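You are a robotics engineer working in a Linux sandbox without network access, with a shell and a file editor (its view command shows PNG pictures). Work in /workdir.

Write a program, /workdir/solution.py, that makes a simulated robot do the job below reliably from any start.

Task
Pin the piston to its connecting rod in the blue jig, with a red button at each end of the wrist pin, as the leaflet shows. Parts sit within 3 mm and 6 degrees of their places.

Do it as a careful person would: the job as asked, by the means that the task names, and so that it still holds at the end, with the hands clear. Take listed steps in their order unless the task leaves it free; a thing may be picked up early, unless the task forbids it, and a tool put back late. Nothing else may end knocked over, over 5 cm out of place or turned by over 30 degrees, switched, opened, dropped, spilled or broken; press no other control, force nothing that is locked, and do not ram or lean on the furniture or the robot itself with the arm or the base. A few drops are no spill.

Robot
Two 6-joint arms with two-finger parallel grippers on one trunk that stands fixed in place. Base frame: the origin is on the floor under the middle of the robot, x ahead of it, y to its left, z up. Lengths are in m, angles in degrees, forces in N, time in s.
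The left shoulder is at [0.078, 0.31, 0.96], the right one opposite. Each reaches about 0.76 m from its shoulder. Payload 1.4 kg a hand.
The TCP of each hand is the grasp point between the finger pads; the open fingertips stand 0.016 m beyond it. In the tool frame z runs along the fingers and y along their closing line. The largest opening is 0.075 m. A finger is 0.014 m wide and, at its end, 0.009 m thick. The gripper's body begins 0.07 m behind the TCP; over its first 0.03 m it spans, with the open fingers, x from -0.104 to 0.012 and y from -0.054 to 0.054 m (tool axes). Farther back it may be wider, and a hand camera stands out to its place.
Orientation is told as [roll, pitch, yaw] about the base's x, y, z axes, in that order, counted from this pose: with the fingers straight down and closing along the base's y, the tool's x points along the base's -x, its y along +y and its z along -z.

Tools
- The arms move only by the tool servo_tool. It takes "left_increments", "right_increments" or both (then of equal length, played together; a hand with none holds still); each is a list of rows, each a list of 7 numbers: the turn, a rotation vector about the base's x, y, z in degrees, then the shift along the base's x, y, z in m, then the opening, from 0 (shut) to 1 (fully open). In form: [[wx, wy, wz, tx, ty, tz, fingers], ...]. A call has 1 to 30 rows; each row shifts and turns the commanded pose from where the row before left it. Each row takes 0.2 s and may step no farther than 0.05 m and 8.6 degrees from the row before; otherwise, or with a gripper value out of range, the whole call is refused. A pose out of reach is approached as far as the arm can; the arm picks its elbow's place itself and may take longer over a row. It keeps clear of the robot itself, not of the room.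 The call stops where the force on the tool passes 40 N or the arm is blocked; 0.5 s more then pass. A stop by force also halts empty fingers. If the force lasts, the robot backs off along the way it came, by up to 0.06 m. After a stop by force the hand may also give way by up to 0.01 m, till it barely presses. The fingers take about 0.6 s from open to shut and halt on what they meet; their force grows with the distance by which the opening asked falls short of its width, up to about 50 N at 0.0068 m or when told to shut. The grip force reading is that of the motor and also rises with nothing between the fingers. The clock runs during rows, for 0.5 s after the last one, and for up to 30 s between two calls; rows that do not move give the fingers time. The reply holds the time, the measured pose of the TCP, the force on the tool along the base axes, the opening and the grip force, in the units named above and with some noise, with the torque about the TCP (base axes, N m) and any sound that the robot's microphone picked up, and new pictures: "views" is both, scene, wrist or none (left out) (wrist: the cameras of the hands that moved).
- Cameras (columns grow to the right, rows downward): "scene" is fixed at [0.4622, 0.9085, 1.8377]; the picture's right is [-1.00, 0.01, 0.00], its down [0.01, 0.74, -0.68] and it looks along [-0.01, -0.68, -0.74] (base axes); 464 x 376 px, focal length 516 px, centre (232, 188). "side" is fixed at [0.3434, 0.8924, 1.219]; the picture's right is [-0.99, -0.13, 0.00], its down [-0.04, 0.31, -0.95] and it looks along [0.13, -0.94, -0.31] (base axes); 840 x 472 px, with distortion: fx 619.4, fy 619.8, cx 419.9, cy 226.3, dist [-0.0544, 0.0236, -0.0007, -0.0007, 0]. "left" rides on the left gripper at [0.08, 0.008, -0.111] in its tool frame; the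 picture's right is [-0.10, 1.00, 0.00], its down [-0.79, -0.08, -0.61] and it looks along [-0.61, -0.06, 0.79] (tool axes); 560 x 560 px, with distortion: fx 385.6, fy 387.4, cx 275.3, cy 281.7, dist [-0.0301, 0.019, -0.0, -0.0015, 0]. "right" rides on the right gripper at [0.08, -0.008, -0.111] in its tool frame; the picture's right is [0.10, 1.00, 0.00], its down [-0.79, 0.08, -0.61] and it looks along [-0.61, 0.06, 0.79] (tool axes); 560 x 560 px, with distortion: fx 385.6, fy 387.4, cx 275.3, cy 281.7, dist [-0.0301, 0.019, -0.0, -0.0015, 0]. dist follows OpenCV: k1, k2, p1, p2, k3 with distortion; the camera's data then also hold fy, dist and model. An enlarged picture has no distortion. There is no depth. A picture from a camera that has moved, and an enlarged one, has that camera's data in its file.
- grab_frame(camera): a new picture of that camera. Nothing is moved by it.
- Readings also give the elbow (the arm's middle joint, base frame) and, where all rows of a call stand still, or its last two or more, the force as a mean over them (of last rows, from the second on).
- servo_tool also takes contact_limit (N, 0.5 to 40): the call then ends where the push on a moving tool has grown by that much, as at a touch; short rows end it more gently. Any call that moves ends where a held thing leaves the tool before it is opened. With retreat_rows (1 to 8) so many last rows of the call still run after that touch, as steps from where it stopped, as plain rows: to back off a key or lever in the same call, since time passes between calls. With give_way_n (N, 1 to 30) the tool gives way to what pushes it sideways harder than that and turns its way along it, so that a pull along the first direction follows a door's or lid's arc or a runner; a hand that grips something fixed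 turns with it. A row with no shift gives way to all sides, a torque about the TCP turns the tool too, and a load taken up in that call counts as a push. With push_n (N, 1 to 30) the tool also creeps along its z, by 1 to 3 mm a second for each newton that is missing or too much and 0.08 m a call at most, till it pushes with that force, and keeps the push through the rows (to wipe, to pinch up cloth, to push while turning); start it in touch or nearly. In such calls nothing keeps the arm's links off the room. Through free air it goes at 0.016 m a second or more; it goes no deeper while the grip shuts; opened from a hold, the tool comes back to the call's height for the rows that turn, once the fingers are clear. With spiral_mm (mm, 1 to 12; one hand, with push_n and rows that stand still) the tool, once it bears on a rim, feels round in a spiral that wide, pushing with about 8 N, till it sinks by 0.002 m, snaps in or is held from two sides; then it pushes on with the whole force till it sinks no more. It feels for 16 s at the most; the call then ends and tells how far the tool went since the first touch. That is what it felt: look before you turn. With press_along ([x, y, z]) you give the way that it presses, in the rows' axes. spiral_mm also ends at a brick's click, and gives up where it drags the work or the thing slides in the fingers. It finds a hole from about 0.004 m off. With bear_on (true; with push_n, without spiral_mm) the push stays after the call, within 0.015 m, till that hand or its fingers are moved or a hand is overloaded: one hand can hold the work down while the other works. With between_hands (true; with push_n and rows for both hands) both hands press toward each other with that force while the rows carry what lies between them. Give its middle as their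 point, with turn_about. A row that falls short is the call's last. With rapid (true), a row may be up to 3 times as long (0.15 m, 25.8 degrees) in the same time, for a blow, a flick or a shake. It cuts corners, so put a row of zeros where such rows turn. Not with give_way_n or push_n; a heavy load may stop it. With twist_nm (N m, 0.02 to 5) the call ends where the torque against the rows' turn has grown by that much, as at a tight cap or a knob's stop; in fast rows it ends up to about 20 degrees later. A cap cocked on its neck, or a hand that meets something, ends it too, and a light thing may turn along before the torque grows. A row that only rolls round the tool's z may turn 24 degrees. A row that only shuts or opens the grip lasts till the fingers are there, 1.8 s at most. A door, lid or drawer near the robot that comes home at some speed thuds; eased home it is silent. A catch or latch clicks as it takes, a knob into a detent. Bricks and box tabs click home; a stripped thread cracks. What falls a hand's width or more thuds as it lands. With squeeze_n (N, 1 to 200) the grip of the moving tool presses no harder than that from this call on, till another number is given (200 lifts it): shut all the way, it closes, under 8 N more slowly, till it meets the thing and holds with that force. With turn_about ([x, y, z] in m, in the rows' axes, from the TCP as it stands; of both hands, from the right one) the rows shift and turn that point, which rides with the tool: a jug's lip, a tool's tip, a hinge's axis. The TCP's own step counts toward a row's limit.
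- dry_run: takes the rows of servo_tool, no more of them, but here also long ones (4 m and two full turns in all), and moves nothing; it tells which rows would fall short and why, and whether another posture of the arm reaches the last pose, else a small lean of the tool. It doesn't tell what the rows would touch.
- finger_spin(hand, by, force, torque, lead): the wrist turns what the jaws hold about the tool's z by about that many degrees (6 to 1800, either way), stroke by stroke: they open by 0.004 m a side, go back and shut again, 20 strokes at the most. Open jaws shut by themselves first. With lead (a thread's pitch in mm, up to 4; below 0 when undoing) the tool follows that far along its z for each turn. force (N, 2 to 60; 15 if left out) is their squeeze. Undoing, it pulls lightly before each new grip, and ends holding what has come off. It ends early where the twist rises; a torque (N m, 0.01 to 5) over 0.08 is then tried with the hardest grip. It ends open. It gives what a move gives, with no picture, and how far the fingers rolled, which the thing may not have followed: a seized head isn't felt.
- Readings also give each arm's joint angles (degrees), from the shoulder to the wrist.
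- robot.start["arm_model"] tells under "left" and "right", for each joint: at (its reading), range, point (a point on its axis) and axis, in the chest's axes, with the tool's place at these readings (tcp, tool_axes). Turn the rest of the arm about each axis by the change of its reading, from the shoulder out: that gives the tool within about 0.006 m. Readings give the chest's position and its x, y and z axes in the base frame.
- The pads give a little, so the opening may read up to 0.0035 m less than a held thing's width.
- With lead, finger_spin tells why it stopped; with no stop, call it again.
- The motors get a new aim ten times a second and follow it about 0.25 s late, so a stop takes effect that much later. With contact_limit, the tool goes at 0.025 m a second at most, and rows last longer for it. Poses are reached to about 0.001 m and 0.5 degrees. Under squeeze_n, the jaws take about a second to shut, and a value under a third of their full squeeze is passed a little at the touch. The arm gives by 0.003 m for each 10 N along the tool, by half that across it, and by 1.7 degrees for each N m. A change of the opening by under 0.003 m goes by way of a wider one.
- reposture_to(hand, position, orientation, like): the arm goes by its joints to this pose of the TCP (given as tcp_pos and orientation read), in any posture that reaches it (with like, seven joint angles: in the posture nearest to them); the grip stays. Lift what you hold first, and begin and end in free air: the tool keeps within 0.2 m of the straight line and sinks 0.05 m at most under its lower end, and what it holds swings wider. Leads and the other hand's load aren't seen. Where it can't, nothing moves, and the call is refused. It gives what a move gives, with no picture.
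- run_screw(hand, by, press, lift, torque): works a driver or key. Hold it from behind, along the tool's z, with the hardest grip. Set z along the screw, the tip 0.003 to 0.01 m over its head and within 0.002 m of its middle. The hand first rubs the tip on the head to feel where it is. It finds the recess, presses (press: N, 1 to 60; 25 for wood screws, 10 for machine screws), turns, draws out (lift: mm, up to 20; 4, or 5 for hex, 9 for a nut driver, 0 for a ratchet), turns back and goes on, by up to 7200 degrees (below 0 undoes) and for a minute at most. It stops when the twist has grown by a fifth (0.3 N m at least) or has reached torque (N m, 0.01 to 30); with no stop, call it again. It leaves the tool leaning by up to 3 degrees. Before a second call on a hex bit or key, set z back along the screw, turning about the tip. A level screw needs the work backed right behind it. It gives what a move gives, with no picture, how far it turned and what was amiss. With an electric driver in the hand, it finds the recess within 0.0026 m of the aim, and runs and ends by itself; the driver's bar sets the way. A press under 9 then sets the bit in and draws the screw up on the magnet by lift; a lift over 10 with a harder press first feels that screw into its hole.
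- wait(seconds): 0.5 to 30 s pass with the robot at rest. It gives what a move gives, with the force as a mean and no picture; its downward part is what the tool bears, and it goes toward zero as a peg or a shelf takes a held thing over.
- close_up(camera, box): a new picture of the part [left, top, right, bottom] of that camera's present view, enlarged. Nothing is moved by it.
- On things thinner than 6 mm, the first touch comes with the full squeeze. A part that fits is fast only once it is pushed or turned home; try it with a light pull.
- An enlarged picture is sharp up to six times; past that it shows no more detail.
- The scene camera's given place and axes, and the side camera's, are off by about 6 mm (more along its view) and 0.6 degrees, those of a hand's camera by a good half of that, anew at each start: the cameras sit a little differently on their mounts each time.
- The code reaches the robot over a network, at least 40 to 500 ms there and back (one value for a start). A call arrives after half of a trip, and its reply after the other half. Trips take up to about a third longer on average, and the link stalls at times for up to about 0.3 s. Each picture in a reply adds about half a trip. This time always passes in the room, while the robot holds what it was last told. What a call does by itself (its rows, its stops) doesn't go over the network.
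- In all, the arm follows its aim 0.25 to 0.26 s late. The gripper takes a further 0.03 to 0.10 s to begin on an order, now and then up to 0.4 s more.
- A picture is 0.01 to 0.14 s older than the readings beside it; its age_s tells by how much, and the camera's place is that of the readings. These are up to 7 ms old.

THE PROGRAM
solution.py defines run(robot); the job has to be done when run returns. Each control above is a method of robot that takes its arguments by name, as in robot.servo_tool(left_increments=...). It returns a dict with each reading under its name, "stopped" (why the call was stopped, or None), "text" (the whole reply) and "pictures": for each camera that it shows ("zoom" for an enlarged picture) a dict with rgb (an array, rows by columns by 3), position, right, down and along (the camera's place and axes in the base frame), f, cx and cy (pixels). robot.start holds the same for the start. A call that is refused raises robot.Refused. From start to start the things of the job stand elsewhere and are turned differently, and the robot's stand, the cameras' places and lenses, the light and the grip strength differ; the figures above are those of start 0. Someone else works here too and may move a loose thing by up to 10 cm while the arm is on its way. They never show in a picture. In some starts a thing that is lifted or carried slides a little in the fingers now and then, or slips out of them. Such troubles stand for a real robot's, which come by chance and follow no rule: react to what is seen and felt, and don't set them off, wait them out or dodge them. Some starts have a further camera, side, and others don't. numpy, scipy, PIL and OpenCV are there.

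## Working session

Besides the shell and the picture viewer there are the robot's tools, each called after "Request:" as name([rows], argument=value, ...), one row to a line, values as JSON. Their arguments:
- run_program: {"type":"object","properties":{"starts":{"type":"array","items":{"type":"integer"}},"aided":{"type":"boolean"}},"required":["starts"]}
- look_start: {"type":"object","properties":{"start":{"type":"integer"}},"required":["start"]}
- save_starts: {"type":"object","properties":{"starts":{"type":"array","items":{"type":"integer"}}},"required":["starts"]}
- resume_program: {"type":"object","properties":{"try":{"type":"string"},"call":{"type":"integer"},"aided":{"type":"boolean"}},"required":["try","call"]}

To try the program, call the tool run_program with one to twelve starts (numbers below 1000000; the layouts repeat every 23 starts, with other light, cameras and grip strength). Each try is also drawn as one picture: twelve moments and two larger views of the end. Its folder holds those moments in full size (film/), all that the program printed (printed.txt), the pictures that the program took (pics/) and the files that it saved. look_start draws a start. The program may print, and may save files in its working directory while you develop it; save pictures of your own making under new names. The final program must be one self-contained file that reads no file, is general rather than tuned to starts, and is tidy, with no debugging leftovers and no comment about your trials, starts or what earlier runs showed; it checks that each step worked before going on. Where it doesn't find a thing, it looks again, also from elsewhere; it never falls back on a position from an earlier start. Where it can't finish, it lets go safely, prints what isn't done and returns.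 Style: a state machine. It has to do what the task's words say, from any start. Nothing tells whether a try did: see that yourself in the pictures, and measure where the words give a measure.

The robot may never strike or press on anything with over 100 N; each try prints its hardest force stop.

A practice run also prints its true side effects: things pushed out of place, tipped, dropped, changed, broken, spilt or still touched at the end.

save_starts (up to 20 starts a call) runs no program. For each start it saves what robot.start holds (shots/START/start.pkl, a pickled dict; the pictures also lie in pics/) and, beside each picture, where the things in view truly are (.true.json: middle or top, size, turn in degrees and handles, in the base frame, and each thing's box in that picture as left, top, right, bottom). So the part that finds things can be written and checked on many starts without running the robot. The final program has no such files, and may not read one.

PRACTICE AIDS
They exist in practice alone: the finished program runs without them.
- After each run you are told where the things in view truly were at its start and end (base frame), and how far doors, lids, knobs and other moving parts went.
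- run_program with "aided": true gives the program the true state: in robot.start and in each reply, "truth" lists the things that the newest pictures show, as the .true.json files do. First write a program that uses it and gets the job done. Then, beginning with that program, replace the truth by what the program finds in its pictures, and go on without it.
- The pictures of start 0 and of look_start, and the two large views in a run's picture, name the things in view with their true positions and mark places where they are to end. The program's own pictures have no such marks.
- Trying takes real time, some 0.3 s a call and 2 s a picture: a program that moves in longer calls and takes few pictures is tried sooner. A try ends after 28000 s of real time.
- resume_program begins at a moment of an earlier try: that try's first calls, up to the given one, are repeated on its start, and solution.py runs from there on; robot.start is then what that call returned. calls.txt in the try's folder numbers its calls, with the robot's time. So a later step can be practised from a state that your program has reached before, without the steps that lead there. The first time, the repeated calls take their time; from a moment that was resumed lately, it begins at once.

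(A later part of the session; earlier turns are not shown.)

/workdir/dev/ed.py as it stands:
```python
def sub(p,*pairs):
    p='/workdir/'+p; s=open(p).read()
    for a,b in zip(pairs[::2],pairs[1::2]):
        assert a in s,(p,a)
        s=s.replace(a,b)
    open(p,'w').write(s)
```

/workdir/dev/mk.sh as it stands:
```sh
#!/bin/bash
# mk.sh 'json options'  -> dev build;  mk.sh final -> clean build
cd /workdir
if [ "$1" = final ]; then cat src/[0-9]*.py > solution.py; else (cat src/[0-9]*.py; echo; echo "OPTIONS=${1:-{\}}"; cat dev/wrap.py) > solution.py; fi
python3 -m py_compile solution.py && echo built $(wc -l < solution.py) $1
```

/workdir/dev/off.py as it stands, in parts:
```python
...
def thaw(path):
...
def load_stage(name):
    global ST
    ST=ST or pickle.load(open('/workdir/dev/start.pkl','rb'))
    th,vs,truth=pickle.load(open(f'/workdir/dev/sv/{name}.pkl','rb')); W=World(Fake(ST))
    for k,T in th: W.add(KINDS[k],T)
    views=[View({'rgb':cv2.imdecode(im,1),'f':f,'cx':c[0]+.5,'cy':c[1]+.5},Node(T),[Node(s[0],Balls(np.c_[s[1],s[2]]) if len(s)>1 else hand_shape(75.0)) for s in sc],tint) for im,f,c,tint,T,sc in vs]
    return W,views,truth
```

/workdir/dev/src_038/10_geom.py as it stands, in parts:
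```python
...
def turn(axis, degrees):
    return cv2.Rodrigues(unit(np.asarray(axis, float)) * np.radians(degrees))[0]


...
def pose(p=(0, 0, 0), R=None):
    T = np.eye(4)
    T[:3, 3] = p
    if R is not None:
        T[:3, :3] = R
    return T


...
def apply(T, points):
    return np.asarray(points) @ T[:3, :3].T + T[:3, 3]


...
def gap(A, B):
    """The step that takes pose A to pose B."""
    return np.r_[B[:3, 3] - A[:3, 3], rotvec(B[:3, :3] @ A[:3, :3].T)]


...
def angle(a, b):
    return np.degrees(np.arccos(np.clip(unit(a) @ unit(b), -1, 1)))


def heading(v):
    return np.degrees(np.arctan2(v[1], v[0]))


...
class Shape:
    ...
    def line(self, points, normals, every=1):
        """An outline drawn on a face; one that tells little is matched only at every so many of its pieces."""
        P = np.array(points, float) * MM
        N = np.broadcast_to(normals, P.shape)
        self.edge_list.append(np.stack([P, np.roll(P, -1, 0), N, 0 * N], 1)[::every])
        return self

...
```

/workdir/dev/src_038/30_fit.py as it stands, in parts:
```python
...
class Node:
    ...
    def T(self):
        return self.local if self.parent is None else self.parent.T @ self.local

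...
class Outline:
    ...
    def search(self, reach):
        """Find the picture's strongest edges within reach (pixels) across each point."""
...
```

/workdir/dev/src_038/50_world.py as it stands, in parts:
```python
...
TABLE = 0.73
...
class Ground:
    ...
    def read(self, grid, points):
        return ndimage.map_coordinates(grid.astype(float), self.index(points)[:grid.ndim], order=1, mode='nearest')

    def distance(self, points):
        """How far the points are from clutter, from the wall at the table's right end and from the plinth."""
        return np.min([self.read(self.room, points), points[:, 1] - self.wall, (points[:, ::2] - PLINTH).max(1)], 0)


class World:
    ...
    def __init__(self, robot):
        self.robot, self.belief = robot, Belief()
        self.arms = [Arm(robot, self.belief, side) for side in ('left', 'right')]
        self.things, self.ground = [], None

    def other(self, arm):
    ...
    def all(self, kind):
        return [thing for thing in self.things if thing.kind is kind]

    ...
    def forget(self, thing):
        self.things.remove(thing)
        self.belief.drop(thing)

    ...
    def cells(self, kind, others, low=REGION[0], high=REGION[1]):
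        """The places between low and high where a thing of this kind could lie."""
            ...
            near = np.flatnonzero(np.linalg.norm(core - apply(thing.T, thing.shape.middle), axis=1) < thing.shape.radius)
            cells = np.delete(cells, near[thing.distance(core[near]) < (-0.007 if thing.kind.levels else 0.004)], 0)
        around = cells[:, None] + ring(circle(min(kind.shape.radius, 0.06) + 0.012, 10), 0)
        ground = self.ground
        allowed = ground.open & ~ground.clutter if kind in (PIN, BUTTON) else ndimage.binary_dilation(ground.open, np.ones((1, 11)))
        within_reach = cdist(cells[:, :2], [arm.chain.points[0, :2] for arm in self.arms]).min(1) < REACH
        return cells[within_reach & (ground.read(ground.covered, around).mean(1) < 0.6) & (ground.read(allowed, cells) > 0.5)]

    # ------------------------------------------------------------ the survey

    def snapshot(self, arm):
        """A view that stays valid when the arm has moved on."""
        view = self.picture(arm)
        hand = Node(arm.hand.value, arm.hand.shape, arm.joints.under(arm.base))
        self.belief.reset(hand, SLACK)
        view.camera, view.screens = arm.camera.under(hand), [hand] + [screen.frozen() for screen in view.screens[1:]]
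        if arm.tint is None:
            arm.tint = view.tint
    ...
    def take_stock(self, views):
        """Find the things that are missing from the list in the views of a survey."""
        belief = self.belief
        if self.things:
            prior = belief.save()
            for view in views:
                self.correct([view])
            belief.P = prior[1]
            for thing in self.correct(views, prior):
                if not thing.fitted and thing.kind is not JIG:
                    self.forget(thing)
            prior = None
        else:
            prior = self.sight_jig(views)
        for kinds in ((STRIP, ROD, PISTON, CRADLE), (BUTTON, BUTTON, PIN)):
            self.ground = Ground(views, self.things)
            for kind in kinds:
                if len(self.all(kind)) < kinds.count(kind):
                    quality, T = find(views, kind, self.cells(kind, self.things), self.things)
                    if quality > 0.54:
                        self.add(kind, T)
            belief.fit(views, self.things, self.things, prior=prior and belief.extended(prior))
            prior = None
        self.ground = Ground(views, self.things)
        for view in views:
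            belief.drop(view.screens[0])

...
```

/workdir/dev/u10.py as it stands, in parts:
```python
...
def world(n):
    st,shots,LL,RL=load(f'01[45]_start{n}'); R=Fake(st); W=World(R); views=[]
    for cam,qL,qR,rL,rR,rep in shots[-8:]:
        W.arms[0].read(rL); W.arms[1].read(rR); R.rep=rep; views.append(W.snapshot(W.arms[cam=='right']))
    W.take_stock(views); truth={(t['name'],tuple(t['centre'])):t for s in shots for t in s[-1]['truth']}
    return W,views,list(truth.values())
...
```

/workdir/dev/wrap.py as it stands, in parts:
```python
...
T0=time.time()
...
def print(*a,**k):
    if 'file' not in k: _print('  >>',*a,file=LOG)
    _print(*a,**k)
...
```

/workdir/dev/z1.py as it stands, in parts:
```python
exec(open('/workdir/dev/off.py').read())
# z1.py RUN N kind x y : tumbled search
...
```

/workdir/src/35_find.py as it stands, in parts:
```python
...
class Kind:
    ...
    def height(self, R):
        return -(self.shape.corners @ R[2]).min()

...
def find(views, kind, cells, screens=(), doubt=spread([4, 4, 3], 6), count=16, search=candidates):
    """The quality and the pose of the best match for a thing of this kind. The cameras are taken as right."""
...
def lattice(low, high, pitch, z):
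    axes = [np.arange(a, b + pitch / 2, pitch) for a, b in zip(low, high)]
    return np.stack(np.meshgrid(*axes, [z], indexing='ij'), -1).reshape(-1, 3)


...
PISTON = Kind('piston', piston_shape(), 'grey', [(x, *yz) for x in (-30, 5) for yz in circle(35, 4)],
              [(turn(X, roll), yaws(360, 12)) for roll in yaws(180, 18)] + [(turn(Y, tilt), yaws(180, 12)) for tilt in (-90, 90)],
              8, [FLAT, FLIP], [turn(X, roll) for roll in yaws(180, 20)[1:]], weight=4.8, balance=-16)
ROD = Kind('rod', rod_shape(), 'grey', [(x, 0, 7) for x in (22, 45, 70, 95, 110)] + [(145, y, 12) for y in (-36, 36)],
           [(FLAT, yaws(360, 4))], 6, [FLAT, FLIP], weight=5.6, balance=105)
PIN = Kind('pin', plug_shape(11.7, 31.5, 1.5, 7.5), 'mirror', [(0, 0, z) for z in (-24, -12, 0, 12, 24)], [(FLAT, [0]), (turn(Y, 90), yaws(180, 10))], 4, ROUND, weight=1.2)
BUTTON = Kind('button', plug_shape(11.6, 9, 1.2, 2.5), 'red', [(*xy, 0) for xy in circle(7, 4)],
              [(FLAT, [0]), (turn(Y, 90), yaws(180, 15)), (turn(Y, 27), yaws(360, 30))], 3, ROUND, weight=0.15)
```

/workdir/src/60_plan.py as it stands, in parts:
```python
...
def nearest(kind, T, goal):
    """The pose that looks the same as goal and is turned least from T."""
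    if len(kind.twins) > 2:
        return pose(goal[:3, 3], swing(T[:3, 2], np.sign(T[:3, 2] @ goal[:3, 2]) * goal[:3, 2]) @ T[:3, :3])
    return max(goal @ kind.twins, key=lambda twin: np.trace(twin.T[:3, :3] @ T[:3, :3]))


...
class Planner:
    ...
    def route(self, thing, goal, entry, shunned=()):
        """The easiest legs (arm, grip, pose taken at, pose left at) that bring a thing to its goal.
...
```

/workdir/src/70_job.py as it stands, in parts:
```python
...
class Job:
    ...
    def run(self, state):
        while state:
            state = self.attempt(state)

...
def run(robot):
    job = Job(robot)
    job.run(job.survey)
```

View /workdir/pics/a.png

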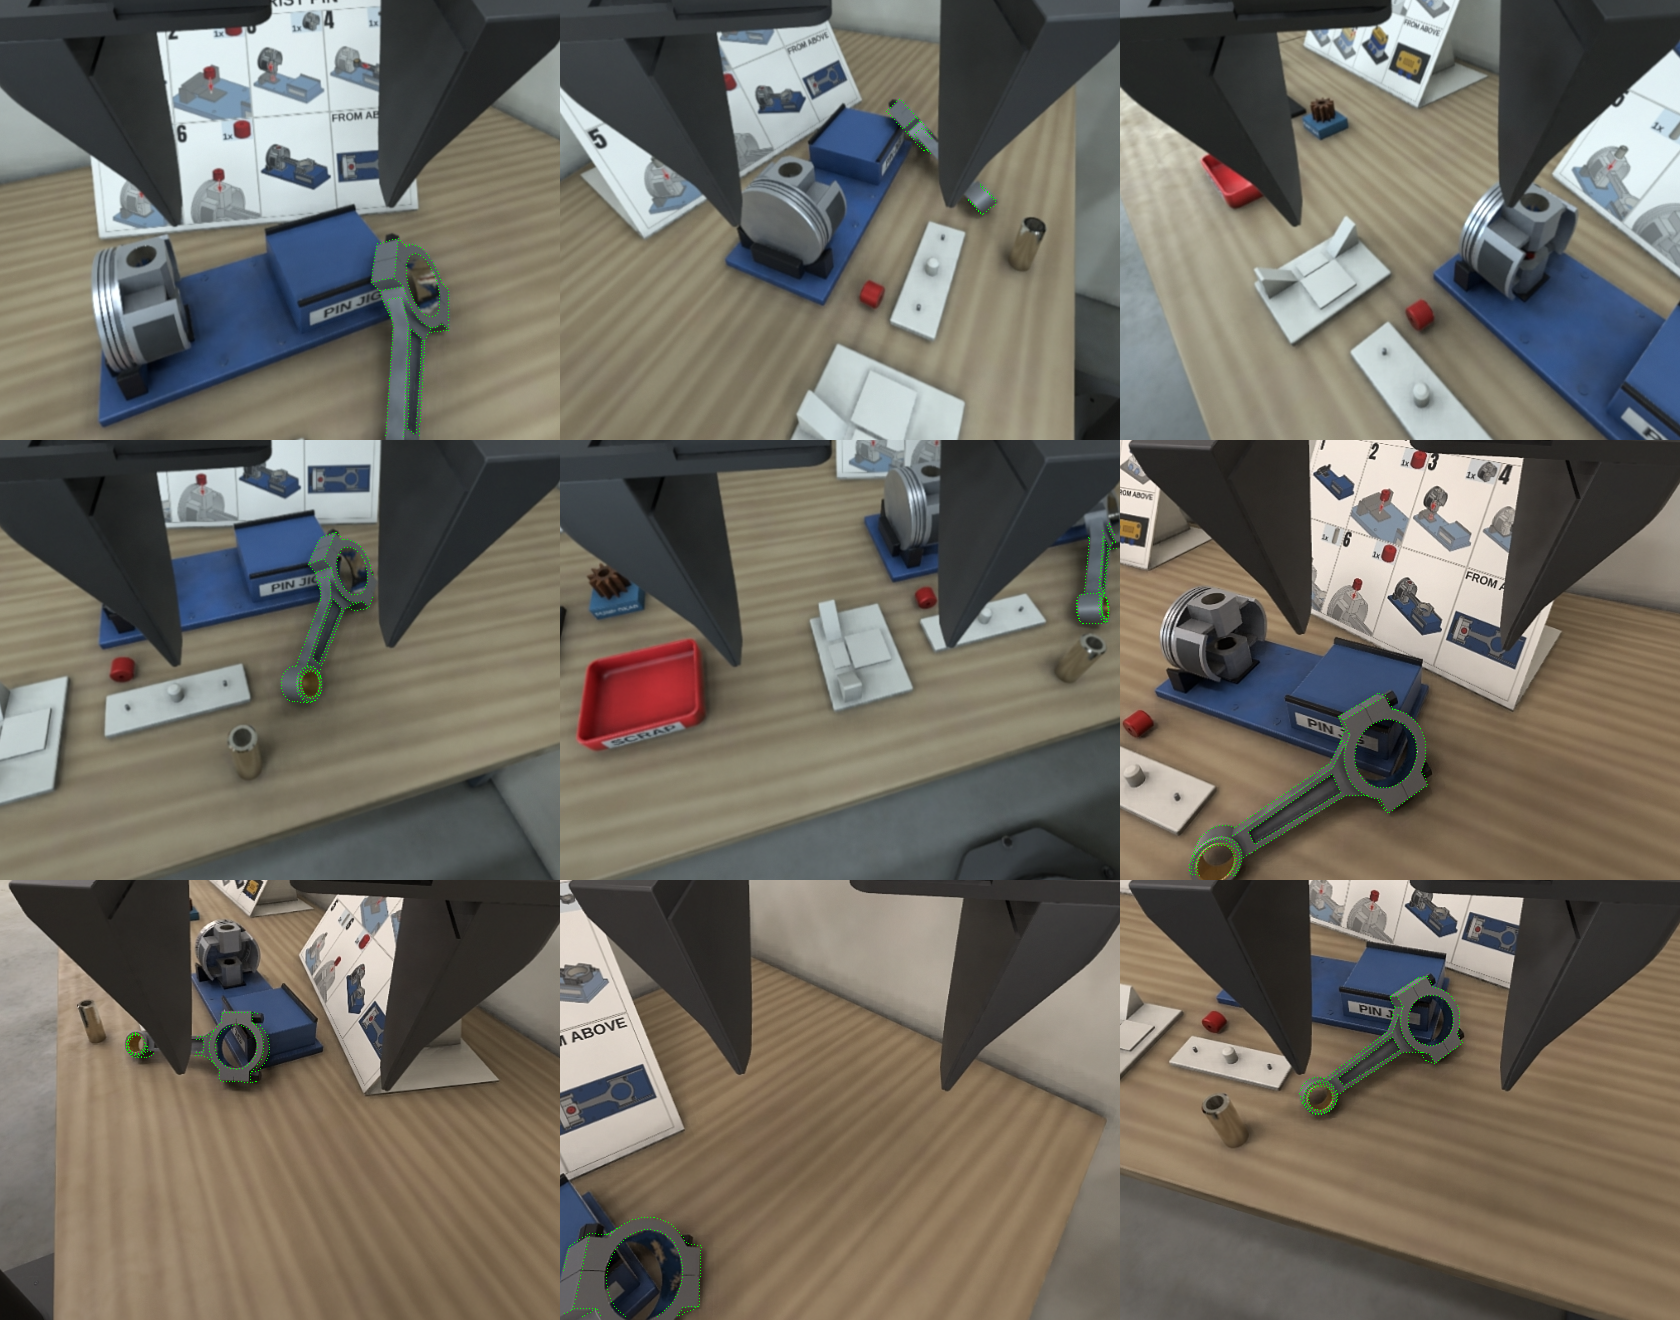

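```bash
cd /workdir; export OMP_NUM_THREADS=1; cat > /tmp/e.py <<'E'
import sys; sys.path.insert(0,'dev')
from ed import sub
sub('src/50_world.py',"self.things, self.ground = [], None\n","self.things, self.ground, self.last_seen = [], None, {}\n",
"""        self.things.remove(thing)
""","""        self.last_seen[thing.kind] = apply(thing.T, thing.shape.middle)
        self.things.remove(thing)
""",
"""    # ------------------------------------------------------------ the survey
""","""    def search(self, views, kind):
        \"\"\"The best match for a thing that lies anywhere, or leans on something near where it was last seen.\"\"\"
        matches = [find(views, kind, self.cells(kind, self.things), self.things)]
        if matches[0][0] < 0.66 and kind in self.last_seen:
            centre, pitch = self.last_seen[kind][:2], max(kind.pitch, 0.005)
            spots = np.vstack([lattice(centre - 0.16, centre + 0.16, pitch, TABLE + z) for z in np.arange(0.009, 0.11, pitch)])
            for thing in self.things:
                spots = spots[thing.distance(spots) > 0.004]
            matches.append(find(views, kind, spots, self.things, search=tumbled))
        return max(matches, key=lambda found: found[0])

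    # ------------------------------------------------------------ the survey
""",
"quality, T = find(views, kind, self.cells(kind, self.things), self.things)\n                    if","quality, T = self.search(views, kind)\n                    if")
E
python3 /tmp/e.py; ls dev/sv | tr '\n' ' '; cat > dev/z2.py <<'E'
exec(open('/workdir/dev/off.py').read())
rng=np.random.default_rng(1)
for a in sys.argv[1:]:
    W,views,truth=load_stage(a); line=a
    for K in (ROD,PISTON,PIN,BUTTON):
        if not W.all(K): continue
        th=W.all(K)[0]; c=apply(th.T,K.shape.middle); centre=c[:2]+rng.uniform(-.08,.08,2); pitch=max(K.pitch,0.005); t0=time.process_time(); res=[]
        for others in ([t for t in W.things if t is not th],W.things):
            spots=np.vstack([lattice(centre - 0.16, centre + 0.16, pitch, TABLE + z) for z in np.arange(0.009, 0.11, pitch)])
            for t in others: spots=spots[t.distance(spots)>0.004]
            res.append(find(views,K,spots,others,search=tumbled))
        (q,T),(q0,T0)=res
        e=(np.linalg.norm(apply(T,K.shape.middle)-c)*1e3, np.degrees(np.linalg.norm(gap(T,nearest(K,T,th.T))[3:]))) if T is not None else (999,0)
        line+=f' | {K.name[:3]} {q:.2f} e{e[0]:.0f}/{e[1]:.0f} false {q0:.2f} {(time.process_time()-t0)/2:.0f}s'
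    print(line.replace(' 0.',' .'),flush=True)
E
(timeout 570 python3 dev/z2.py 92 93 94 95 97 > /tmp/a.txt 2>&1 &  timeout 570 python3 dev/z2.py 98 99 100 103 106 > /tmp/b.txt 2>&1; wait); cat /tmp/a.txt /tmp/b.txt
```

```text
100.pkl 101.pkl 102.pkl 103.pkl 104.pkl 104b.pkl 105.pkl 105b.pkl 106.pkl 106b.pkl 107.pkl 107b.pkl 108.pkl 108b.pkl 109.pkl 109b.pkl 110.pkl 110b.pkl 111.pkl 111b.pkl 112.pkl 112b.pkl 113.pkl 113b.pkl 114.pkl 114b.pkl 92.pkl 93.pkl 94.pkl 95.pkl 96.pkl 97.pkl 98.pkl 99.pkl 92 | rod .72 e0/0 false .38 19s | pis .68 e0/0 false .23 17s | pin .67 e1/0 false .20 24s | but .73 e0/1 false .45 32s
93 | rod .70 e1/1 false .43 16s | pis .67 e0/0 false .36 24s | pin .67 e0/0 false .48 26s | but .73 e0/0 false .40 39s
98 | rod .70 e0/0 false .14 17s | pis .69 e0/0 false .41 22s | pin .64 e0/0 false .34 24s | but .71 e0/1 false .30 26s
99 | rod .70 e0/0 false .33 13s | pis .70 e0/0 false .48 21s | pin .67 e0/0 false .25 20s | but .76 e0/1 false .29 38s
100 | rod .69 e0/0 false .40 11s | pis .69 e0/0 false .17 16s | pin .70 e0/0 false .51 27s | but .77 e0/1 false .36 21s
```

```bash
cd /workdir; export OMP_NUM_THREADS=1; cat > dev/z3.py <<'E'
exec(open('/workdir/dev/off.py').read())
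def tell(T):
    z=T[:3,2]; return '(%.2f %.2f %.3f lean %.0f to %.0f%s)'%(T[0,3],T[1,3],T[2,3],angle(z,-Z),heading(z),'' if T[2,0]<0 else ' back')
J,views=thaw('/workdir/runs/038_start191/sv_198.pkl'); W=J.world
W.last_seen[ROD]=np.array([0.47,-0.03,0.85]); W.take_stock(views)
rod=W.all(ROD)[0]; print(rod.p)
T0=rod.T; c=apply(T0,ROD.shape.middle)
for yaw,roll,dy in ((0,0,0),(0,20,0),(0,-20,0),(180,0,-0.1),(90,0,-0.15),(-90,0,-0.15),(40,0,-0.1),(130,20,-0.15),(-50,20,-0.15)):
    R=turn(Z,yaw)@T0[:3,:3]@turn(X,roll); rod.value=pose(c+dy*Y-R@ROD.shape.middle,R); rod.value[2,3]=TABLE+ROD.height(R)
    try: print(yaw,roll,' | '.join(f'{a.side[0]} w{g.width:.0f} {tell(A@g.T)}->{tell(B@g.T)}' for a,g,A,B in J.route(rod)))
    except Setback as e: print(yaw,roll,e)
E
timeout 570 python3 dev/z3.py
```

```text
[0.377 0.038 0.749]
0 0 l w25 (0.44 -0.02 0.770 lean 63 to 12)->(0.36 -0.11 0.751 lean 30 to -60) | r w50 (0.35 -0.19 0.754 lean 35 to 30)->(0.51 0.03 0.806 lean 35 to -0)
0 20 r w25 (0.44 -0.02 0.773 lean 70 to 60 back)->(0.49 -0.25 0.752 lean 10 to 100) | r w50 (0.46 -0.31 0.754 lean 35 to 10)->(0.51 0.03 0.806 lean 35 to -0)
0 -20 r w25 (0.44 -0.02 0.772 lean 37 to 22 back)->(0.42 -0.29 0.752 lean 10 to -140 back) | r w50 (0.34 -0.30 0.754 lean 35 to -50)->(0.51 0.03 0.806 lean 35 to -0)
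180 0 l w25 (0.44 -0.10 0.771 lean 58 to -73)->(0.41 -0.15 0.749 lean 50 to -20) | r w25 (0.41 -0.15 0.752 lean 0 to 0 back)->(0.42 -0.16 0.752 lean 0 to 0 back) | r w50 (0.39 -0.22 0.754 lean 35 to 10)->(0.51 0.03 0.806 lean 35 to -0)
90 0 r w25 (0.45 -0.16 0.770 lean 69 to 93)->(0.49 -0.24 0.750 lean 40 to -80) | r w50 (0.46 -0.31 0.754 lean 35 to 10)->(0.51 0.03 0.806 lean 35 to -0)
-90 0 r w25 (0.43 -0.16 0.772 lean 52 to -45 back)->(0.42 -0.16 0.752 lean 0 to 0 back) | r w50 (0.39 -0.22 0.754 lean 35 to 10)->(0.51 0.03 0.806 lean 35 to -0)
40 0 r w25 (0.44 -0.12 0.770 lean 63 to 52)->(0.42 -0.22 0.751 lean 30 to -60) | r w50 (0.41 -0.30 0.754 lean 35 to 30)->(0.51 0.03 0.806 lean 35 to -0)
130 20 r w50 (0.41 -0.10 0.820 lean 69 to 6)->(0.47 -0.29 0.753 lean 40 to 70 back) | r w50 (0.47 -0.29 0.754 lean 35 to 70)->(0.51 0.03 0.806 lean 35 to -0)
-50 20 r w50 (0.45 -0.22 0.824 lean 62 to -2)->(0.40 -0.30 0.755 lean 10 to 130 back) | r w50 (0.34 -0.23 0.754 lean 35 to -50)->(0.51 0.03 0.806 lean 35 to -0)
```

```bash
cd /workdir; cat > dev/s23.py <<'E'
JOB.world.last_seen[ROD]=np.array([0.47,-0.03,0.85]); JOB.setbacks=[0]*6; JOB.surveys=2
JOB.run(JOB.survey)
E
dev/mk.sh '{"resume":"/workdir/runs/038_start191/cp_198.pkl","script":"/workdir/dev/s23.py","minutes":40,"setbacks":4}'
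```

```text
built 2273 {"resume":"/workdir/runs/038_start191/cp_198.pkl","script":"/workdir/dev/s23.py","minutes":40,"setbacks":4}
```

Request:
resume_program(try="038_start191", call=198, aided=false)

```text
start 191: the program ran to its end; ended at 1332 s after 197 calls; force stops 0; side effects: none; picture: runs/043_start191/film.png
truly, at the start (base frame, m): red pin button middle [0.461, 0.208, 0.741], turned -95.0 degrees; forged piston middle [0.518, 0.348, 0.78], turned -2.0 degrees; bushed connecting rod middle [0.369, -0.091, 0.742], turned -16.0 degrees; steel wrist pin middle [0.331, 0.1, 0.761], turned -19.0 degrees; red pin button middle [0.464, 0.044, 0.739], turned -80.0 degrees; scrap tray middle [0.425, 0.53, 0.744], turned -90.0 degrees
truly, at the end (base frame, m): red pin button middle [0.565, 0.174, 0.835], turned -178.0 degrees; forged piston middle [0.565, 0.183, 0.795], turned -90.0 degrees; bushed connecting rod middle [0.564, 0.092, 0.794], turned -90.0 degrees; steel wrist pin middle [0.565, 0.174, 0.795], turned 47.0 degrees; red pin button middle [0.565, 0.174, 0.754], turned 8.0 degrees; scrap tray middle [0.425, 0.53, 0.744], turned -90.0 degrees
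The piston is pinned to its rod, with a button at each end.
```

```bash
cd /workdir; grep -E "^==|>>|!!|TEXT|LOST|route|stock" runs/043_start191/log.txt | cut -c1-200 | head -20; dev/mk.sh '{"minutes":150}'
```

```text
== survey #198 t=0 cpu=1 step 2
  stock 29s jig [554.6 178.4 729.5] up0; strip [404.9 159.  730.9] up0; piston [554.  178.6 793.7] up0; cradle [405.3 303.8 729.7] up0; button [554.1 178.5 753.9] up1; button [451.  212.  740.4] up87;
== choose #232 t=810 cpu=30 step 2
== fetch #232 t=810 cpu=30 step 2
  route 0.7s r w50 (0.39 -0.16 lean 35 to 34)->(0.51 0.03 lean 35 to -0)
== carry #243 t=877 cpu=33 step 2
  route 0.4s r w52 (0.39 -0.16 lean 34 to 34)->(0.51 0.03 lean 35 to -1)
== present #244 t=877 cpu=34 step 2
== slide #256 t=912 cpu=39 step 2
== centre #268 t=938 cpu=43 step 2
== check #277 t=961 cpu=45 step 2
== choose #279 t=961 cpu=47 step 3
== fetch #279 t=961 cpu=47 step 3
  route 1.5s l w23 (0.32 0.11 lean 25 to -118)->(0.55 0.18 lean 25 to -30)
== carry #292 t=1014 cpu=51 step 3
  route 0.6s l w22 (0.32 0.11 lean 25 to -118)->(0.55 0.18 lean 25 to -56)
== present #293 t=1014 cpu=52 step 3
== enter #306 t=1057 cpu=57 step 3
== lower #312 t=1070 cpu=59 step 3
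== check #321 t=1096 cpu=62 step 3
built 2273 {"minutes":150}
```

Request:
run_program(starts=[207,208,212,214,215,221,223,225,226,227,228,229], aided=false)

```text
start 207: the program ran to its end; ended at 1238 s after 368 calls; force stops 0; side effects: none; picture: runs/044_start207/film.png
truly, at the start (base frame, m): red pin button middle [0.375, 0.039, 0.739], turned 112.0 degrees; forged piston middle [0.497, 0.095, 0.784], turned -2.0 degrees; bushed connecting rod middle [0.496, -0.314, 0.742], turned 162.0 degrees; steel wrist pin middle [0.465, 0.005, 0.769], turned 90.0 degrees; red pin button middle [0.387, -0.008, 0.739], turned -99.0 degrees; scrap tray middle [0.475, 0.38, 0.744], turned -90.0 degrees
truly, at the end (base frame, m): red pin button middle [0.614, 0.025, 0.835], turned 64.0 degrees; forged piston middle [0.615, 0.034, 0.795], turned -91.0 degrees; bushed connecting rod middle [0.615, -0.057, 0.794], turned -90.0 degrees; steel wrist pin middle [0.614, 0.026, 0.795], turned 135.0 degrees; red pin button middle [0.615, 0.025, 0.754], turned -171.0 degrees; scrap tray middle [0.475, 0.38, 0.744], turned -90.0 degrees; black cover nut middle [0.557, 0.527, 0.827], turned -90.0 degrees; black cover nut middle [0.592, 0.527, 0.827], turned -90.0 degrees
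The piston is pinned to its rod, with a button at each end.

start 208: the program ran to its end; ended at 1370 s after 380 calls; force stops 0; side effects: none; picture: runs/044_start208/film.png
truly, at the start (base frame, m): red pin button middle [0.62, 0.226, 0.739], turned 15.0 degrees; forged piston middle [0.447, 0.343, 0.78], turned 126.0 degrees; bushed connecting rod middle [0.545, -0.244, 0.742], turned 139.0 degrees; steel wrist pin middle [0.517, 0.075, 0.761], turned 77.0 degrees; red pin button middle [0.419, 0.005, 0.739], turned 176.0 degrees; scrap tray middle [0.475, 0.48, 0.744], turned -90.0 degrees
truly, at the end (base frame, m): red pin button middle [0.614, 0.125, 0.835], turned -8.0 degrees; forged piston middle [0.614, 0.133, 0.795], turned -90.0 degrees; bushed connecting rod middle [0.614, 0.042, 0.794], turned -90.0 degrees; steel wrist pin middle [0.614, 0.125, 0.795], turned 137.0 degrees; red pin button middle [0.614, 0.125, 0.754], turned 180.0 degrees; scrap tray middle [0.475, 0.48, 0.744], turned -90.0 degrees
Setback: the piston has moved.
Setback: the left arm was stopped: stopped in row 16 (left hand): the held thing left the tool; the commanded pose is now the measured one.
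The piston is pinned to its rod, with a button at each end.

start 212: the program ran to its end; ended at 1201 s after 350 calls; force stops 0; side effects: none; picture: runs/044_start212/film.png
truly, at the start (base frame, m): red pin button middle [0.306, 0.039, 0.739], turned 116.0 degrees; forged piston middle [0.428, 0.379, 0.759], turned 143.0 degrees; bushed connecting rod middle [0.451, -0.224, 0.742], turned 1.0 degrees; steel wrist pin middle [0.345, 0.065, 0.742], turned -104.0 degrees; red pin button middle [0.358, -0.085, 0.739], turned 52.0 degrees; scrap tray middle [0.346, 0.473, 0.744], turned -160.0 degrees
truly, at the end (base frame, m): red pin button middle [0.564, 0.075, 0.754], turned 157.0 degrees; forged piston middle [0.564, 0.083, 0.795], turned -91.0 degrees; bushed connecting rod middle [0.564, -0.008, 0.794], turned -90.0 degrees; steel wrist pin middle [0.563, 0.074, 0.795], turned -134.0 degrees; red pin button middle [0.564, 0.075, 0.835], turned 41.0 degrees; scrap tray middle [0.346, 0.473, 0.744], turned -160.0 degrees; black cover nut middle [0.507, 0.577, 0.827], turned -90.0 degrees; black cover nut middle [0.542, 0.577, 0.827], turned -90.0 degrees; rusty gear middle [0.575, 0.47, 0.764], turned -90.0 degrees; gear carton middle [0.575, 0.47, 0.74], turned -90.0 degrees; gold pump cover middle [0.525, 0.62, 0.814], turned -90.0 degrees
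The piston is pinned to its rod, with a button at each end.

start 214: the program ran to its end; ended at 1298 s after 398 calls; force stops 0; side effects: none; picture: runs/044_start214/film.png
truly, at the start (base frame, m): red pin button middle [0.461, 0.208, 0.741], turned -95.0 degrees; forged piston middle [0.518, 0.348, 0.78], turned -2.0 degrees; bushed connecting rod middle [0.369, -0.091, 0.742], turned -16.0 degrees; steel wrist pin middle [0.331, 0.1, 0.761], turned -19.0 degrees; red pin button middle [0.464, 0.044, 0.739], turned -80.0 degrees; scrap tray middle [0.425, 0.53, 0.744], turned -90.0 degrees; black cover nut middle [0.507, 0.677, 0.827], turned -90.0 degrees; black cover nut middle [0.542, 0.677, 0.827], turned -90.0 degrees; gold pump cover middle [0.525, 0.72, 0.814], turned -90.0 degrees; blue gear housing middle [0.525, 0.72, 0.792], turned -90.0 degrees; rusty gear middle [0.575, 0.57, 0.764], turned -90.0 degrees; black cover nut middle [0.525, 0.766, 0.827], turned -90.0 degrees; gear carton middle [0.575, 0.57, 0.74], turned -90.0 degrees
truly, at the end (base frame, m): red pin button middle [0.564, 0.174, 0.835], turned 158.0 degrees; forged piston middle [0.564, 0.183, 0.795], turned -90.0 degrees; bushed connecting rod middle [0.564, 0.092, 0.794], turned -90.0 degrees; steel wrist pin middle [0.564, 0.174, 0.795], turned 42.0 degrees; red pin button middle [0.564, 0.175, 0.754], turned -45.0 degrees; scrap tray middle [0.425, 0.53, 0.744], turned -90.0 degrees
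Setback: the left arm was stopped: stopped in row 1 (left hand): the held thing left the tool; the commanded pose is now the measured one.
Setback: the button has moved.
The piston is pinned to its rod, with a button at each end.

start 215: the program ran to its end; ended at 893 s after 303 calls; force stops 0; side effects: none; picture: runs/044_start215/film.png
truly, at the start (base frame, m): red pin button middle [0.48, 0.199, 0.739], turned 44.0 degrees; forged piston middle [0.347, 0.348, 0.781], turned 36.0 degrees; bushed connecting rod middle [0.358, -0.119, 0.742], turned -154.0 degrees; steel wrist pin middle [0.421, 0.088, 0.761], turned -10.0 degrees; red pin button middle [0.399, 0.002, 0.742], turned 65.0 degrees; scrap tray middle [0.376, 0.451, 0.744], turned -94.0 degrees; rusty gear middle [0.525, 0.47, 0.764], turned -90.0 degrees; gear carton middle [0.525, 0.47, 0.74], turned -90.0 degrees; piston leaflet middle [0.72, 0.087, 0.863], turned -78.0 degrees; black cover nut middle [0.457, 0.577, 0.827], turned -90.0 degrees; black cover nut middle [0.492, 0.577, 0.827], turned -90.0 degrees
truly, at the end (base frame, m): red pin button middle [0.515, 0.075, 0.754], turned -1.0 degrees; forged piston middle [0.514, 0.083, 0.795], turned -91.0 degrees; bushed connecting rod middle [0.514, -0.008, 0.794], turned -90.0 degrees; steel wrist pin middle [0.514, 0.074, 0.795], turned 32.0 degrees; red pin button middle [0.514, 0.074, 0.835], turned 9.0 degrees; scrap tray middle [0.383, 0.447, 0.744], turned -94.0 degrees; black cover nut middle [0.457, 0.577, 0.827], turned -90.0 degrees; black cover nut middle [0.492, 0.577, 0.827], turned -90.0 degrees; rusty gear middle [0.525, 0.47, 0.764], turned -90.0 degrees; gear carton middle [0.525, 0.47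, 0.74], turned -90.0 degrees; gold pump cover middle [0.475, 0.621, 0.814], turned -90.0 degrees; blue gear housing middle [0.475, 0.621, 0.792], turned -90.0 degrees; black cover nut middle [0.475, 0.666, 0.827], turned -90.0 degrees
The piston is pinned to its rod, with a button at each end.

start 221: the program ran to its end; ended at 896 s after 292 calls; force stops 0; side effects: none; picture: runs/044_start221/film.png
truly, at the start (base frame, m): red pin button middle [0.362, 0.16, 0.739], turned 82.0 degrees; forged piston middle [0.441, 0.351, 0.78], turned -41.0 degrees; bushed connecting rod middle [0.492, -0.105, 0.742], turned -79.0 degrees; steel wrist pin middle [0.38, 0.074, 0.761], turned -164.0 degrees; red pin button middle [0.464, 0.086, 0.747], turned 100.0 degrees; scrap tray middle [0.475, 0.48, 0.744], turned -90.0 degrees; rusty gear middle [0.625, 0.52, 0.764], turned -90.0 degrees; black cover nut middle [0.557, 0.627, 0.827], turned -90.0 degrees; gear carton middle [0.625, 0.52, 0.74], turned -90.0 degrees; black cover nut middle [0.592, 0.627, 0.827], turned -90.0 degrees
truly, at the end (base frame, m): red pin button middle [0.614, 0.125, 0.835], turned -7.0 degrees; forged piston middle [0.614, 0.133, 0.795], turned -90.0 degrees; bushed connecting rod middle [0.614, 0.042, 0.794], turned -90.0 degrees; steel wrist pin middle [0.615, 0.124, 0.795], turned -89.0 degrees; red pin button middle [0.615, 0.125, 0.754], turned 180.0 degrees; scrap tray middle [0.475, 0.48, 0.744], turned -90.0 degrees
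Setback: the rod has moved.
The piston is pinned to its rod, with a button at each end.

start 223: the program ran to its end; ended at 949 s after 302 calls; force stops 0; side effects: none; picture: runs/044_start223/film.png
truly, at the start (base frame, m): red pin button middle [0.462, 0.146, 0.741], turned -3.0 degrees; forged piston middle [0.465, 0.209, 0.791], turned -90.0 degrees; bushed connecting rod middle [0.521, -0.314, 0.742], turned -24.0 degrees; steel wrist pin middle [0.483, 0.057, 0.769], turned -37.0 degrees; red pin button middle [0.456, -0.151, 0.739], turned 69.0 degrees; scrap tray middle [0.475, 0.43, 0.744], turned -90.0 degrees
truly, at the end (base frame, m): red pin button middle [0.614, 0.074, 0.835], turned -75.0 degrees; forged piston middle [0.614, 0.083, 0.795], turned -90.0 degrees; bushed connecting rod middle [0.614, -0.008, 0.794], turned -90.0 degrees; steel wrist pin middle [0.614, 0.074, 0.795], turned 23.0 degrees; red pin button middle [0.614, 0.075, 0.754], turned 89.0 degrees; scrap tray middle [0.475, 0.43, 0.744], turned -90.0 degrees
The piston is pinned to its rod, with a button at each end.

start 225: the program ran to its end; ended at 929 s after 300 calls; force stops 0; side effects: none; picture: runs/044_start225/film.png
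truly, at the start (base frame, m): red pin button middle [0.34, 0.17, 0.739], turned -168.0 degrees; forged piston middle [0.442, 0.219, 0.79], turned -130.0 degrees; bushed connecting rod middle [0.41, -0.077, 0.742], turned -154.0 degrees; steel wrist pin middle [0.32, 0.114, 0.761], turned -27.0 degrees; red pin button middle [0.42, 0.084, 0.747], turned 91.0 degrees; scrap tray middle [0.425, 0.48, 0.744], turned -90.0 degrees; rusty gear middle [0.575, 0.52, 0.764], turned -90.0 degrees
truly, at the end (base frame, m): red pin button middle [0.564, 0.125, 0.835], turned -90.0 degrees; forged piston middle [0.564, 0.133, 0.795], turned -91.0 degrees; bushed connecting rod middle [0.564, 0.042, 0.794], turned -90.0 degrees; steel wrist pin middle [0.564, 0.124, 0.795], turned 64.0 degrees; red pin button middle [0.564, 0.125, 0.754], turned 156.0 degrees; scrap tray middle [0.425, 0.48, 0.744], turned -90.0 degrees; black cover nut middle [0.507, 0.627, 0.827], turned -90.0 degrees
The piston is pinned to its rod, with a button at each end.

start 226: the program ran to its end; ended at 1022 s after 358 calls; force stops 0; side effects: none; picture: runs/044_start226/film.png
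truly, at the start (base frame, m): red pin button middle [0.302, -0.028, 0.739], turned -106.0 degrees; forged piston middle [0.379, 0.22, 0.759], turned -143.0 degrees; bushed connecting rod middle [0.394, -0.337, 0.742], turned 0.0 degrees; steel wrist pin middle [0.439, 0.028, 0.761], turned -97.0 degrees; red pin button middle [0.383, -0.155, 0.739], turned -80.0 degrees; scrap tray middle [0.375, 0.331, 0.744], turned -90.0 degrees; piston leaflet middle [0.715, -0.001, 0.863], turned -87.0 degrees
truly, at the end (base frame, m): red pin button middle [0.514, -0.025, 0.754], turned -114.0 degrees; forged piston middle [0.514, -0.017, 0.795], turned -92.0 degrees; bushed connecting rod middle [0.515, -0.107, 0.794], turned -89.0 degrees; steel wrist pin middle [0.514, -0.025, 0.795], turned -42.0 degrees; red pin button middle [0.514, -0.025, 0.835], turned -70.0 degrees; scrap tray middle [0.375, 0.331, 0.744], turned -90.0 degrees; black cover nut middle [0.457, 0.477, 0.827], turned -90.0 degrees; black cover nut middle [0.492, 0.477, 0.827], turned -90.0 degrees; gold pump cover middle [0.475, 0.52, 0.814], turned -90.0 degrees; blue gear housing middle [0.475, 0.52, 0.792], turned -90.0 degrees; rusty gear middle [0.525, 0.37, 0.764], turned -90.0 degrees; gear carton middle [0.525, 0.37, 0.74], turned -90.0 degrees
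Setback: the piston did not find its way in.
The piston is pinned to its rod, with a button at each end.

start 227: the program ran to its end; ended at 1791 s after 509 calls; force stops 0; side effects: none; picture: runs/044_start227/film.png
truly, at the start (base frame, m): red pin button middle [0.429, 0.256, 0.743], turned 50.0 degrees; forged piston middle [0.389, 0.387, 0.78], turned -177.0 degrees; bushed connecting rod middle [0.51, -0.183, 0.742], turned 139.0 degrees; steel wrist pin middle [0.393, 0.165, 0.761], turned -64.0 degrees; red pin button middle [0.375, 0.099, 0.739], turned -51.0 degrees; scrap tray middle [0.475, 0.53, 0.744], turned -90.0 degrees
truly, at the end (base frame, m): red pin button middle [0.429, 0.256, 0.743], turned 50.0 degrees; forged piston middle [0.614, 0.183, 0.795], turned -90.0 degrees; bushed connecting rod middle [0.614, 0.091, 0.794], turned -90.0 degrees; steel wrist pin middle [0.393, 0.165, 0.761], turned -64.0 degrees; red pin button middle [0.614, 0.175, 0.754], turned -46.0 degrees; scrap tray middle [0.475, 0.53, 0.744], turned -90.0 degrees
Setback: the piston has moved.
Setback: the right arm was stopped: stopped in row 16 (right hand): the held thing left the tool; the commanded pose is now the measured one.
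Setback: the right arm was stopped: stopped in row 16 (right hand): the held thing left the tool; the commanded pose is now the measured one.
Setback: the right arm was stopped: stopped in row 30 (right hand): the arm was blocked; the commanded pose is now the measured one.
Setback: the right arm was stopped: stopped in row 21 (right hand): the arm was blocked; the commanded pose is now the measured one.
Setback: the right arm was stopped: stopped in row 16 (right hand): the arm was blocked; the commanded pose is now the measured one.
Setback: the right arm was stopped: stopped in row 18 (right hand): the arm was blocked; the commanded pose is now the measured one.
Setback: the right arm was stopped: stopped in row 21 (right hand): the held thing left the tool; the commanded pose is now the measured one.
Setback: the right arm was stopped: stopped in row 16 (right hand): the arm was blocked; the commanded pose is now the measured one.
Setback: the right arm was stopped: stopped in row 22 (right hand): the arm was blocked; the commanded pose is now the measured one.
Setback: the right arm was stopped: stopped in row 15 (right hand): the arm was blocked; the commanded pose is now the measured one.
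Not done: the rod between the bosses; the pin through piston and rod; the second button on the pin.

start 228: the program ran to its end; ended at 1066 s after 331 calls; force stops 0; side effects: none; picture: runs/044_start228/film.png
truly, at the start (base frame, m): red pin button middle [0.404, 0.185, 0.739], turned -175.0 degrees; forged piston middle [0.4, 0.331, 0.784], turned 128.0 degrees; bushed connecting rod middle [0.606, -0.231, 0.742], turned 141.0 degrees; steel wrist pin middle [0.519, 0.089, 0.761], turned -175.0 degrees; red pin button middle [0.485, -0.085, 0.739], turned -173.0 degrees; scrap tray middle [0.475, 0.48, 0.744], turned -90.0 degrees
truly, at the end (base frame, m): red pin button middle [0.615, 0.124, 0.754], turned 134.0 degrees; forged piston middle [0.615, 0.133, 0.795], turned -91.0 degrees; bushed connecting rod middle [0.614, 0.042, 0.794], turned -90.0 degrees; steel wrist pin middle [0.615, 0.124, 0.795], turned -154.0 degrees; red pin button middle [0.615, 0.124, 0.835], turned -87.0 degrees; scrap tray middle [0.475, 0.48, 0.744], turned -90.0 degrees
The piston is pinned to its rod, with a button at each end.

start 229: the program ran to its end; ended at 1022 s after 306 calls; force stops 0; side effects: none; picture: runs/044_start229/film.png
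truly, at the start (base frame, m): red pin button middle [0.288, 0.131, 0.739], turned 16.0 degrees; forged piston middle [0.406, 0.381, 0.784], turned 92.0 degrees; bushed connecting rod middle [0.385, -0.121, 0.742], turned -72.0 degrees; steel wrist pin middle [0.381, 0.044, 0.761], turned -88.0 degrees; red pin button middle [0.422, 0.128, 0.739], turned -159.0 degrees; scrap tray middle [0.375, 0.53, 0.744], turned -90.0 degrees; piston leaflet middle [0.722, 0.238, 0.863], turned -93.0 degrees; rusty gear middle [0.525, 0.57, 0.764], turned -90.0 degrees
truly, at the end (base frame, m): red pin button middle [0.514, 0.175, 0.835], turned -73.0 degrees; forged piston middle [0.514, 0.184, 0.795], turned -91.0 degrees; bushed connecting rod middle [0.514, 0.093, 0.794], turned -90.0 degrees; steel wrist pin middle [0.514, 0.175, 0.795], turned -13.0 degrees; red pin button middle [0.515, 0.175, 0.754], turned 90.0 degrees; scrap tray middle [0.375, 0.53, 0.744], turned -90.0 degrees; rusty gear middle [0.525, 0.57, 0.764], turned -90.0 degrees
Setback: the button has moved.
The piston is pinned to its rod, with a button at each end.
```

```bash
cd /workdir; grep -E "^==|>>|LOST|route" runs/044_start227/log.txt | sed -E 's/ err \[.*//' | cut -c1-200 | sed -n '/step 2/,$p'
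```

```text
== choose #186 t=626 cpu=119 step 2
== fetch #186 t=626 cpu=119 step 2
  route 0.7s r w25 (0.48 -0.18 lean 0 to 80 back)->(0.42 -0.12 lean 0 to 0 back) | r w50 (0.36 -0.17 lean 35 to -10)->(0.54 0.02 lean 35 to -1)
== carry #199 t=683 cpu=122 step 2
  route 1.5s r w25 (0.48 -0.18 lean 1 to -140 back)->(0.42 -0.12 lean 2 to -94 back) | r w50 (0.36 -0.17 lean 35 to -10)->(0.54 0.02 lean 35 to -1)
== park #200 t=683 cpu=124 step 2
  >> Setback: the right arm was stopped: stopped in row 16 (right hand): the held thing left the tool; the commanded pose is now the measured one.
== recover #206 t=707 cpu=125 step 2
== survey #208 t=714 cpu=126 step 2
== choose #242 t=843 cpu=147 step 2
== fetch #242 t=843 cpu=147 step 2
  route 1.6s r w50 (0.36 -0.17 lean 35 to -11)->(0.54 0.02 lean 35 to -1)
  >> Setback: the right arm was stopped: stopped in row 16 (right hand): the held thing left the tool; the commanded pose is now the measured one.
== recover #254 t=899 cpu=149 step 2
== survey #255 t=902 cpu=149 step 2
== choose #291 t=1027 cpu=170 step 2
== fetch #291 t=1027 cpu=170 step 2
  route 0.4s r w50 (0.36 -0.16 lean 35 to -9)->(0.54 0.02 lean 35 to -1)
== carry #302 t=1086 cpu=172 step 2
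  route 0.7s r w52 (0.36 -0.16 lean 35 to -9)->(0.54 0.02 lean 35 to -1)
== present #303 t=1086 cpu=173 step 2
  >> Setback: the right arm was stopped: stopped in row 30 (right hand): the arm was blocked; the commanded pose is now the measured one.
== recover #307 t=1106 cpu=173 step 2
== carry #309 t=1112 cpu=173 step 2
  route 0.7s r w52 (0.54 -0.03 lean 36 to -1)->(0.55 0.02 lean 36 to -1)
== present #310 t=1112 cpu=174 step 2
  >> Setback: the right arm was stopped: stopped in row 21 (right hand): the arm was blocked; the commanded pose is now the measured one.
== recover #319 t=1138 cpu=177 step 2
== carry #321 t=1145 cpu=178 step 2
  route 0.4s r w52 (0.54 -0.03 lean 37 to -2)->(0.54 0.02 lean 37 to -1)
== present #322 t=1145 cpu=178 step 2
  >> Setback: the right arm was stopped: stopped in row 16 (right hand): the arm was blocked; the commanded pose is now the measured one.
== recover #324 t=1151 cpu=178 step 2
  >> Setback: the right arm was stopped: stopped in row 18 (right hand): the arm was blocked; the commanded pose is now the measured one.
== recover #327 t=1160 cpu=178 step 2
== put_back #329 t=1166 cpu=178 step 2
== survey #338 t=1206 cpu=179 step 2
== choose #374 t=1346 cpu=203 step 2
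== fetch #374 t=1346 cpu=203 step 2
  route 0.7s r w50 (0.36 -0.16 lean 35 to -8)->(0.54 0.02 lean 35 to -1)
  >> Setback: the right arm was stopped: stopped in row 21 (right hand): the held thing left the tool; the commanded pose is now the measured one.
== recover #390 t=1415 cpu=206 step 2
== survey #391 t=1417 cpu=206 step 2
== choose #427 t=1544 cpu=227 step 2
== fetch #427 t=1544 cpu=227 step 2
  route 0.6s r w50 (0.34 -0.16 lean 35 to -8)->(0.54 0.02 lean 35 to -1)
== carry #438 t=1603 cpu=230 step 2
  route 0.4s r w52 (0.34 -0.16 lean 35 to -8)->(0.54 0.02 lean 35 to -1)
== present #439 t=1603 cpu=230 step 2
== slide #451 t=1638 cpu=235 step 2
  >> Setback: the right arm was stopped: stopped in row 16 (right hand): the arm was blocked; the commanded pose is now the measured one.
== recover #456 t=1651 cpu=236 step 2
== carry #458 t=1658 cpu=236 step 2
  route 0.6s r w52 (0.54 -0.02 lean 35 to -2)->(0.55 0.02 lean 35 to -1)
== present #459 t=1658 cpu=238 step 2
  >> Setback: the right arm was stopped: stopped in row 22 (right hand): the arm was blocked; the commanded pose is now the measured one.
== recover #468 t=1683 cpu=240 step 2
== carry #470 t=1689 cpu=240 step 2
  route 0.6s r w52 (0.54 -0.03 lean 36 to -2)->(0.55 0.02 lean 35 to -1)
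== present #471 t=1689 cpu=242 step 2
== slide #484 t=1716 cpu=247 step 2
== centre #496 t=1741 cpu=253 step 2
  >> Setback: the right arm was stopped: stopped in row 15 (right hand): the arm was blocked; the commanded pose is now the measured one.
== give_up #501 t=1755 cpu=254 step 2
== finish #504 t=1765 cpu=254 step 2
== report #509 t=1791 cpu=255 step 2
  >> Not done: the rod between the bosses; the pin through piston and rod; the second button on the pin.
```

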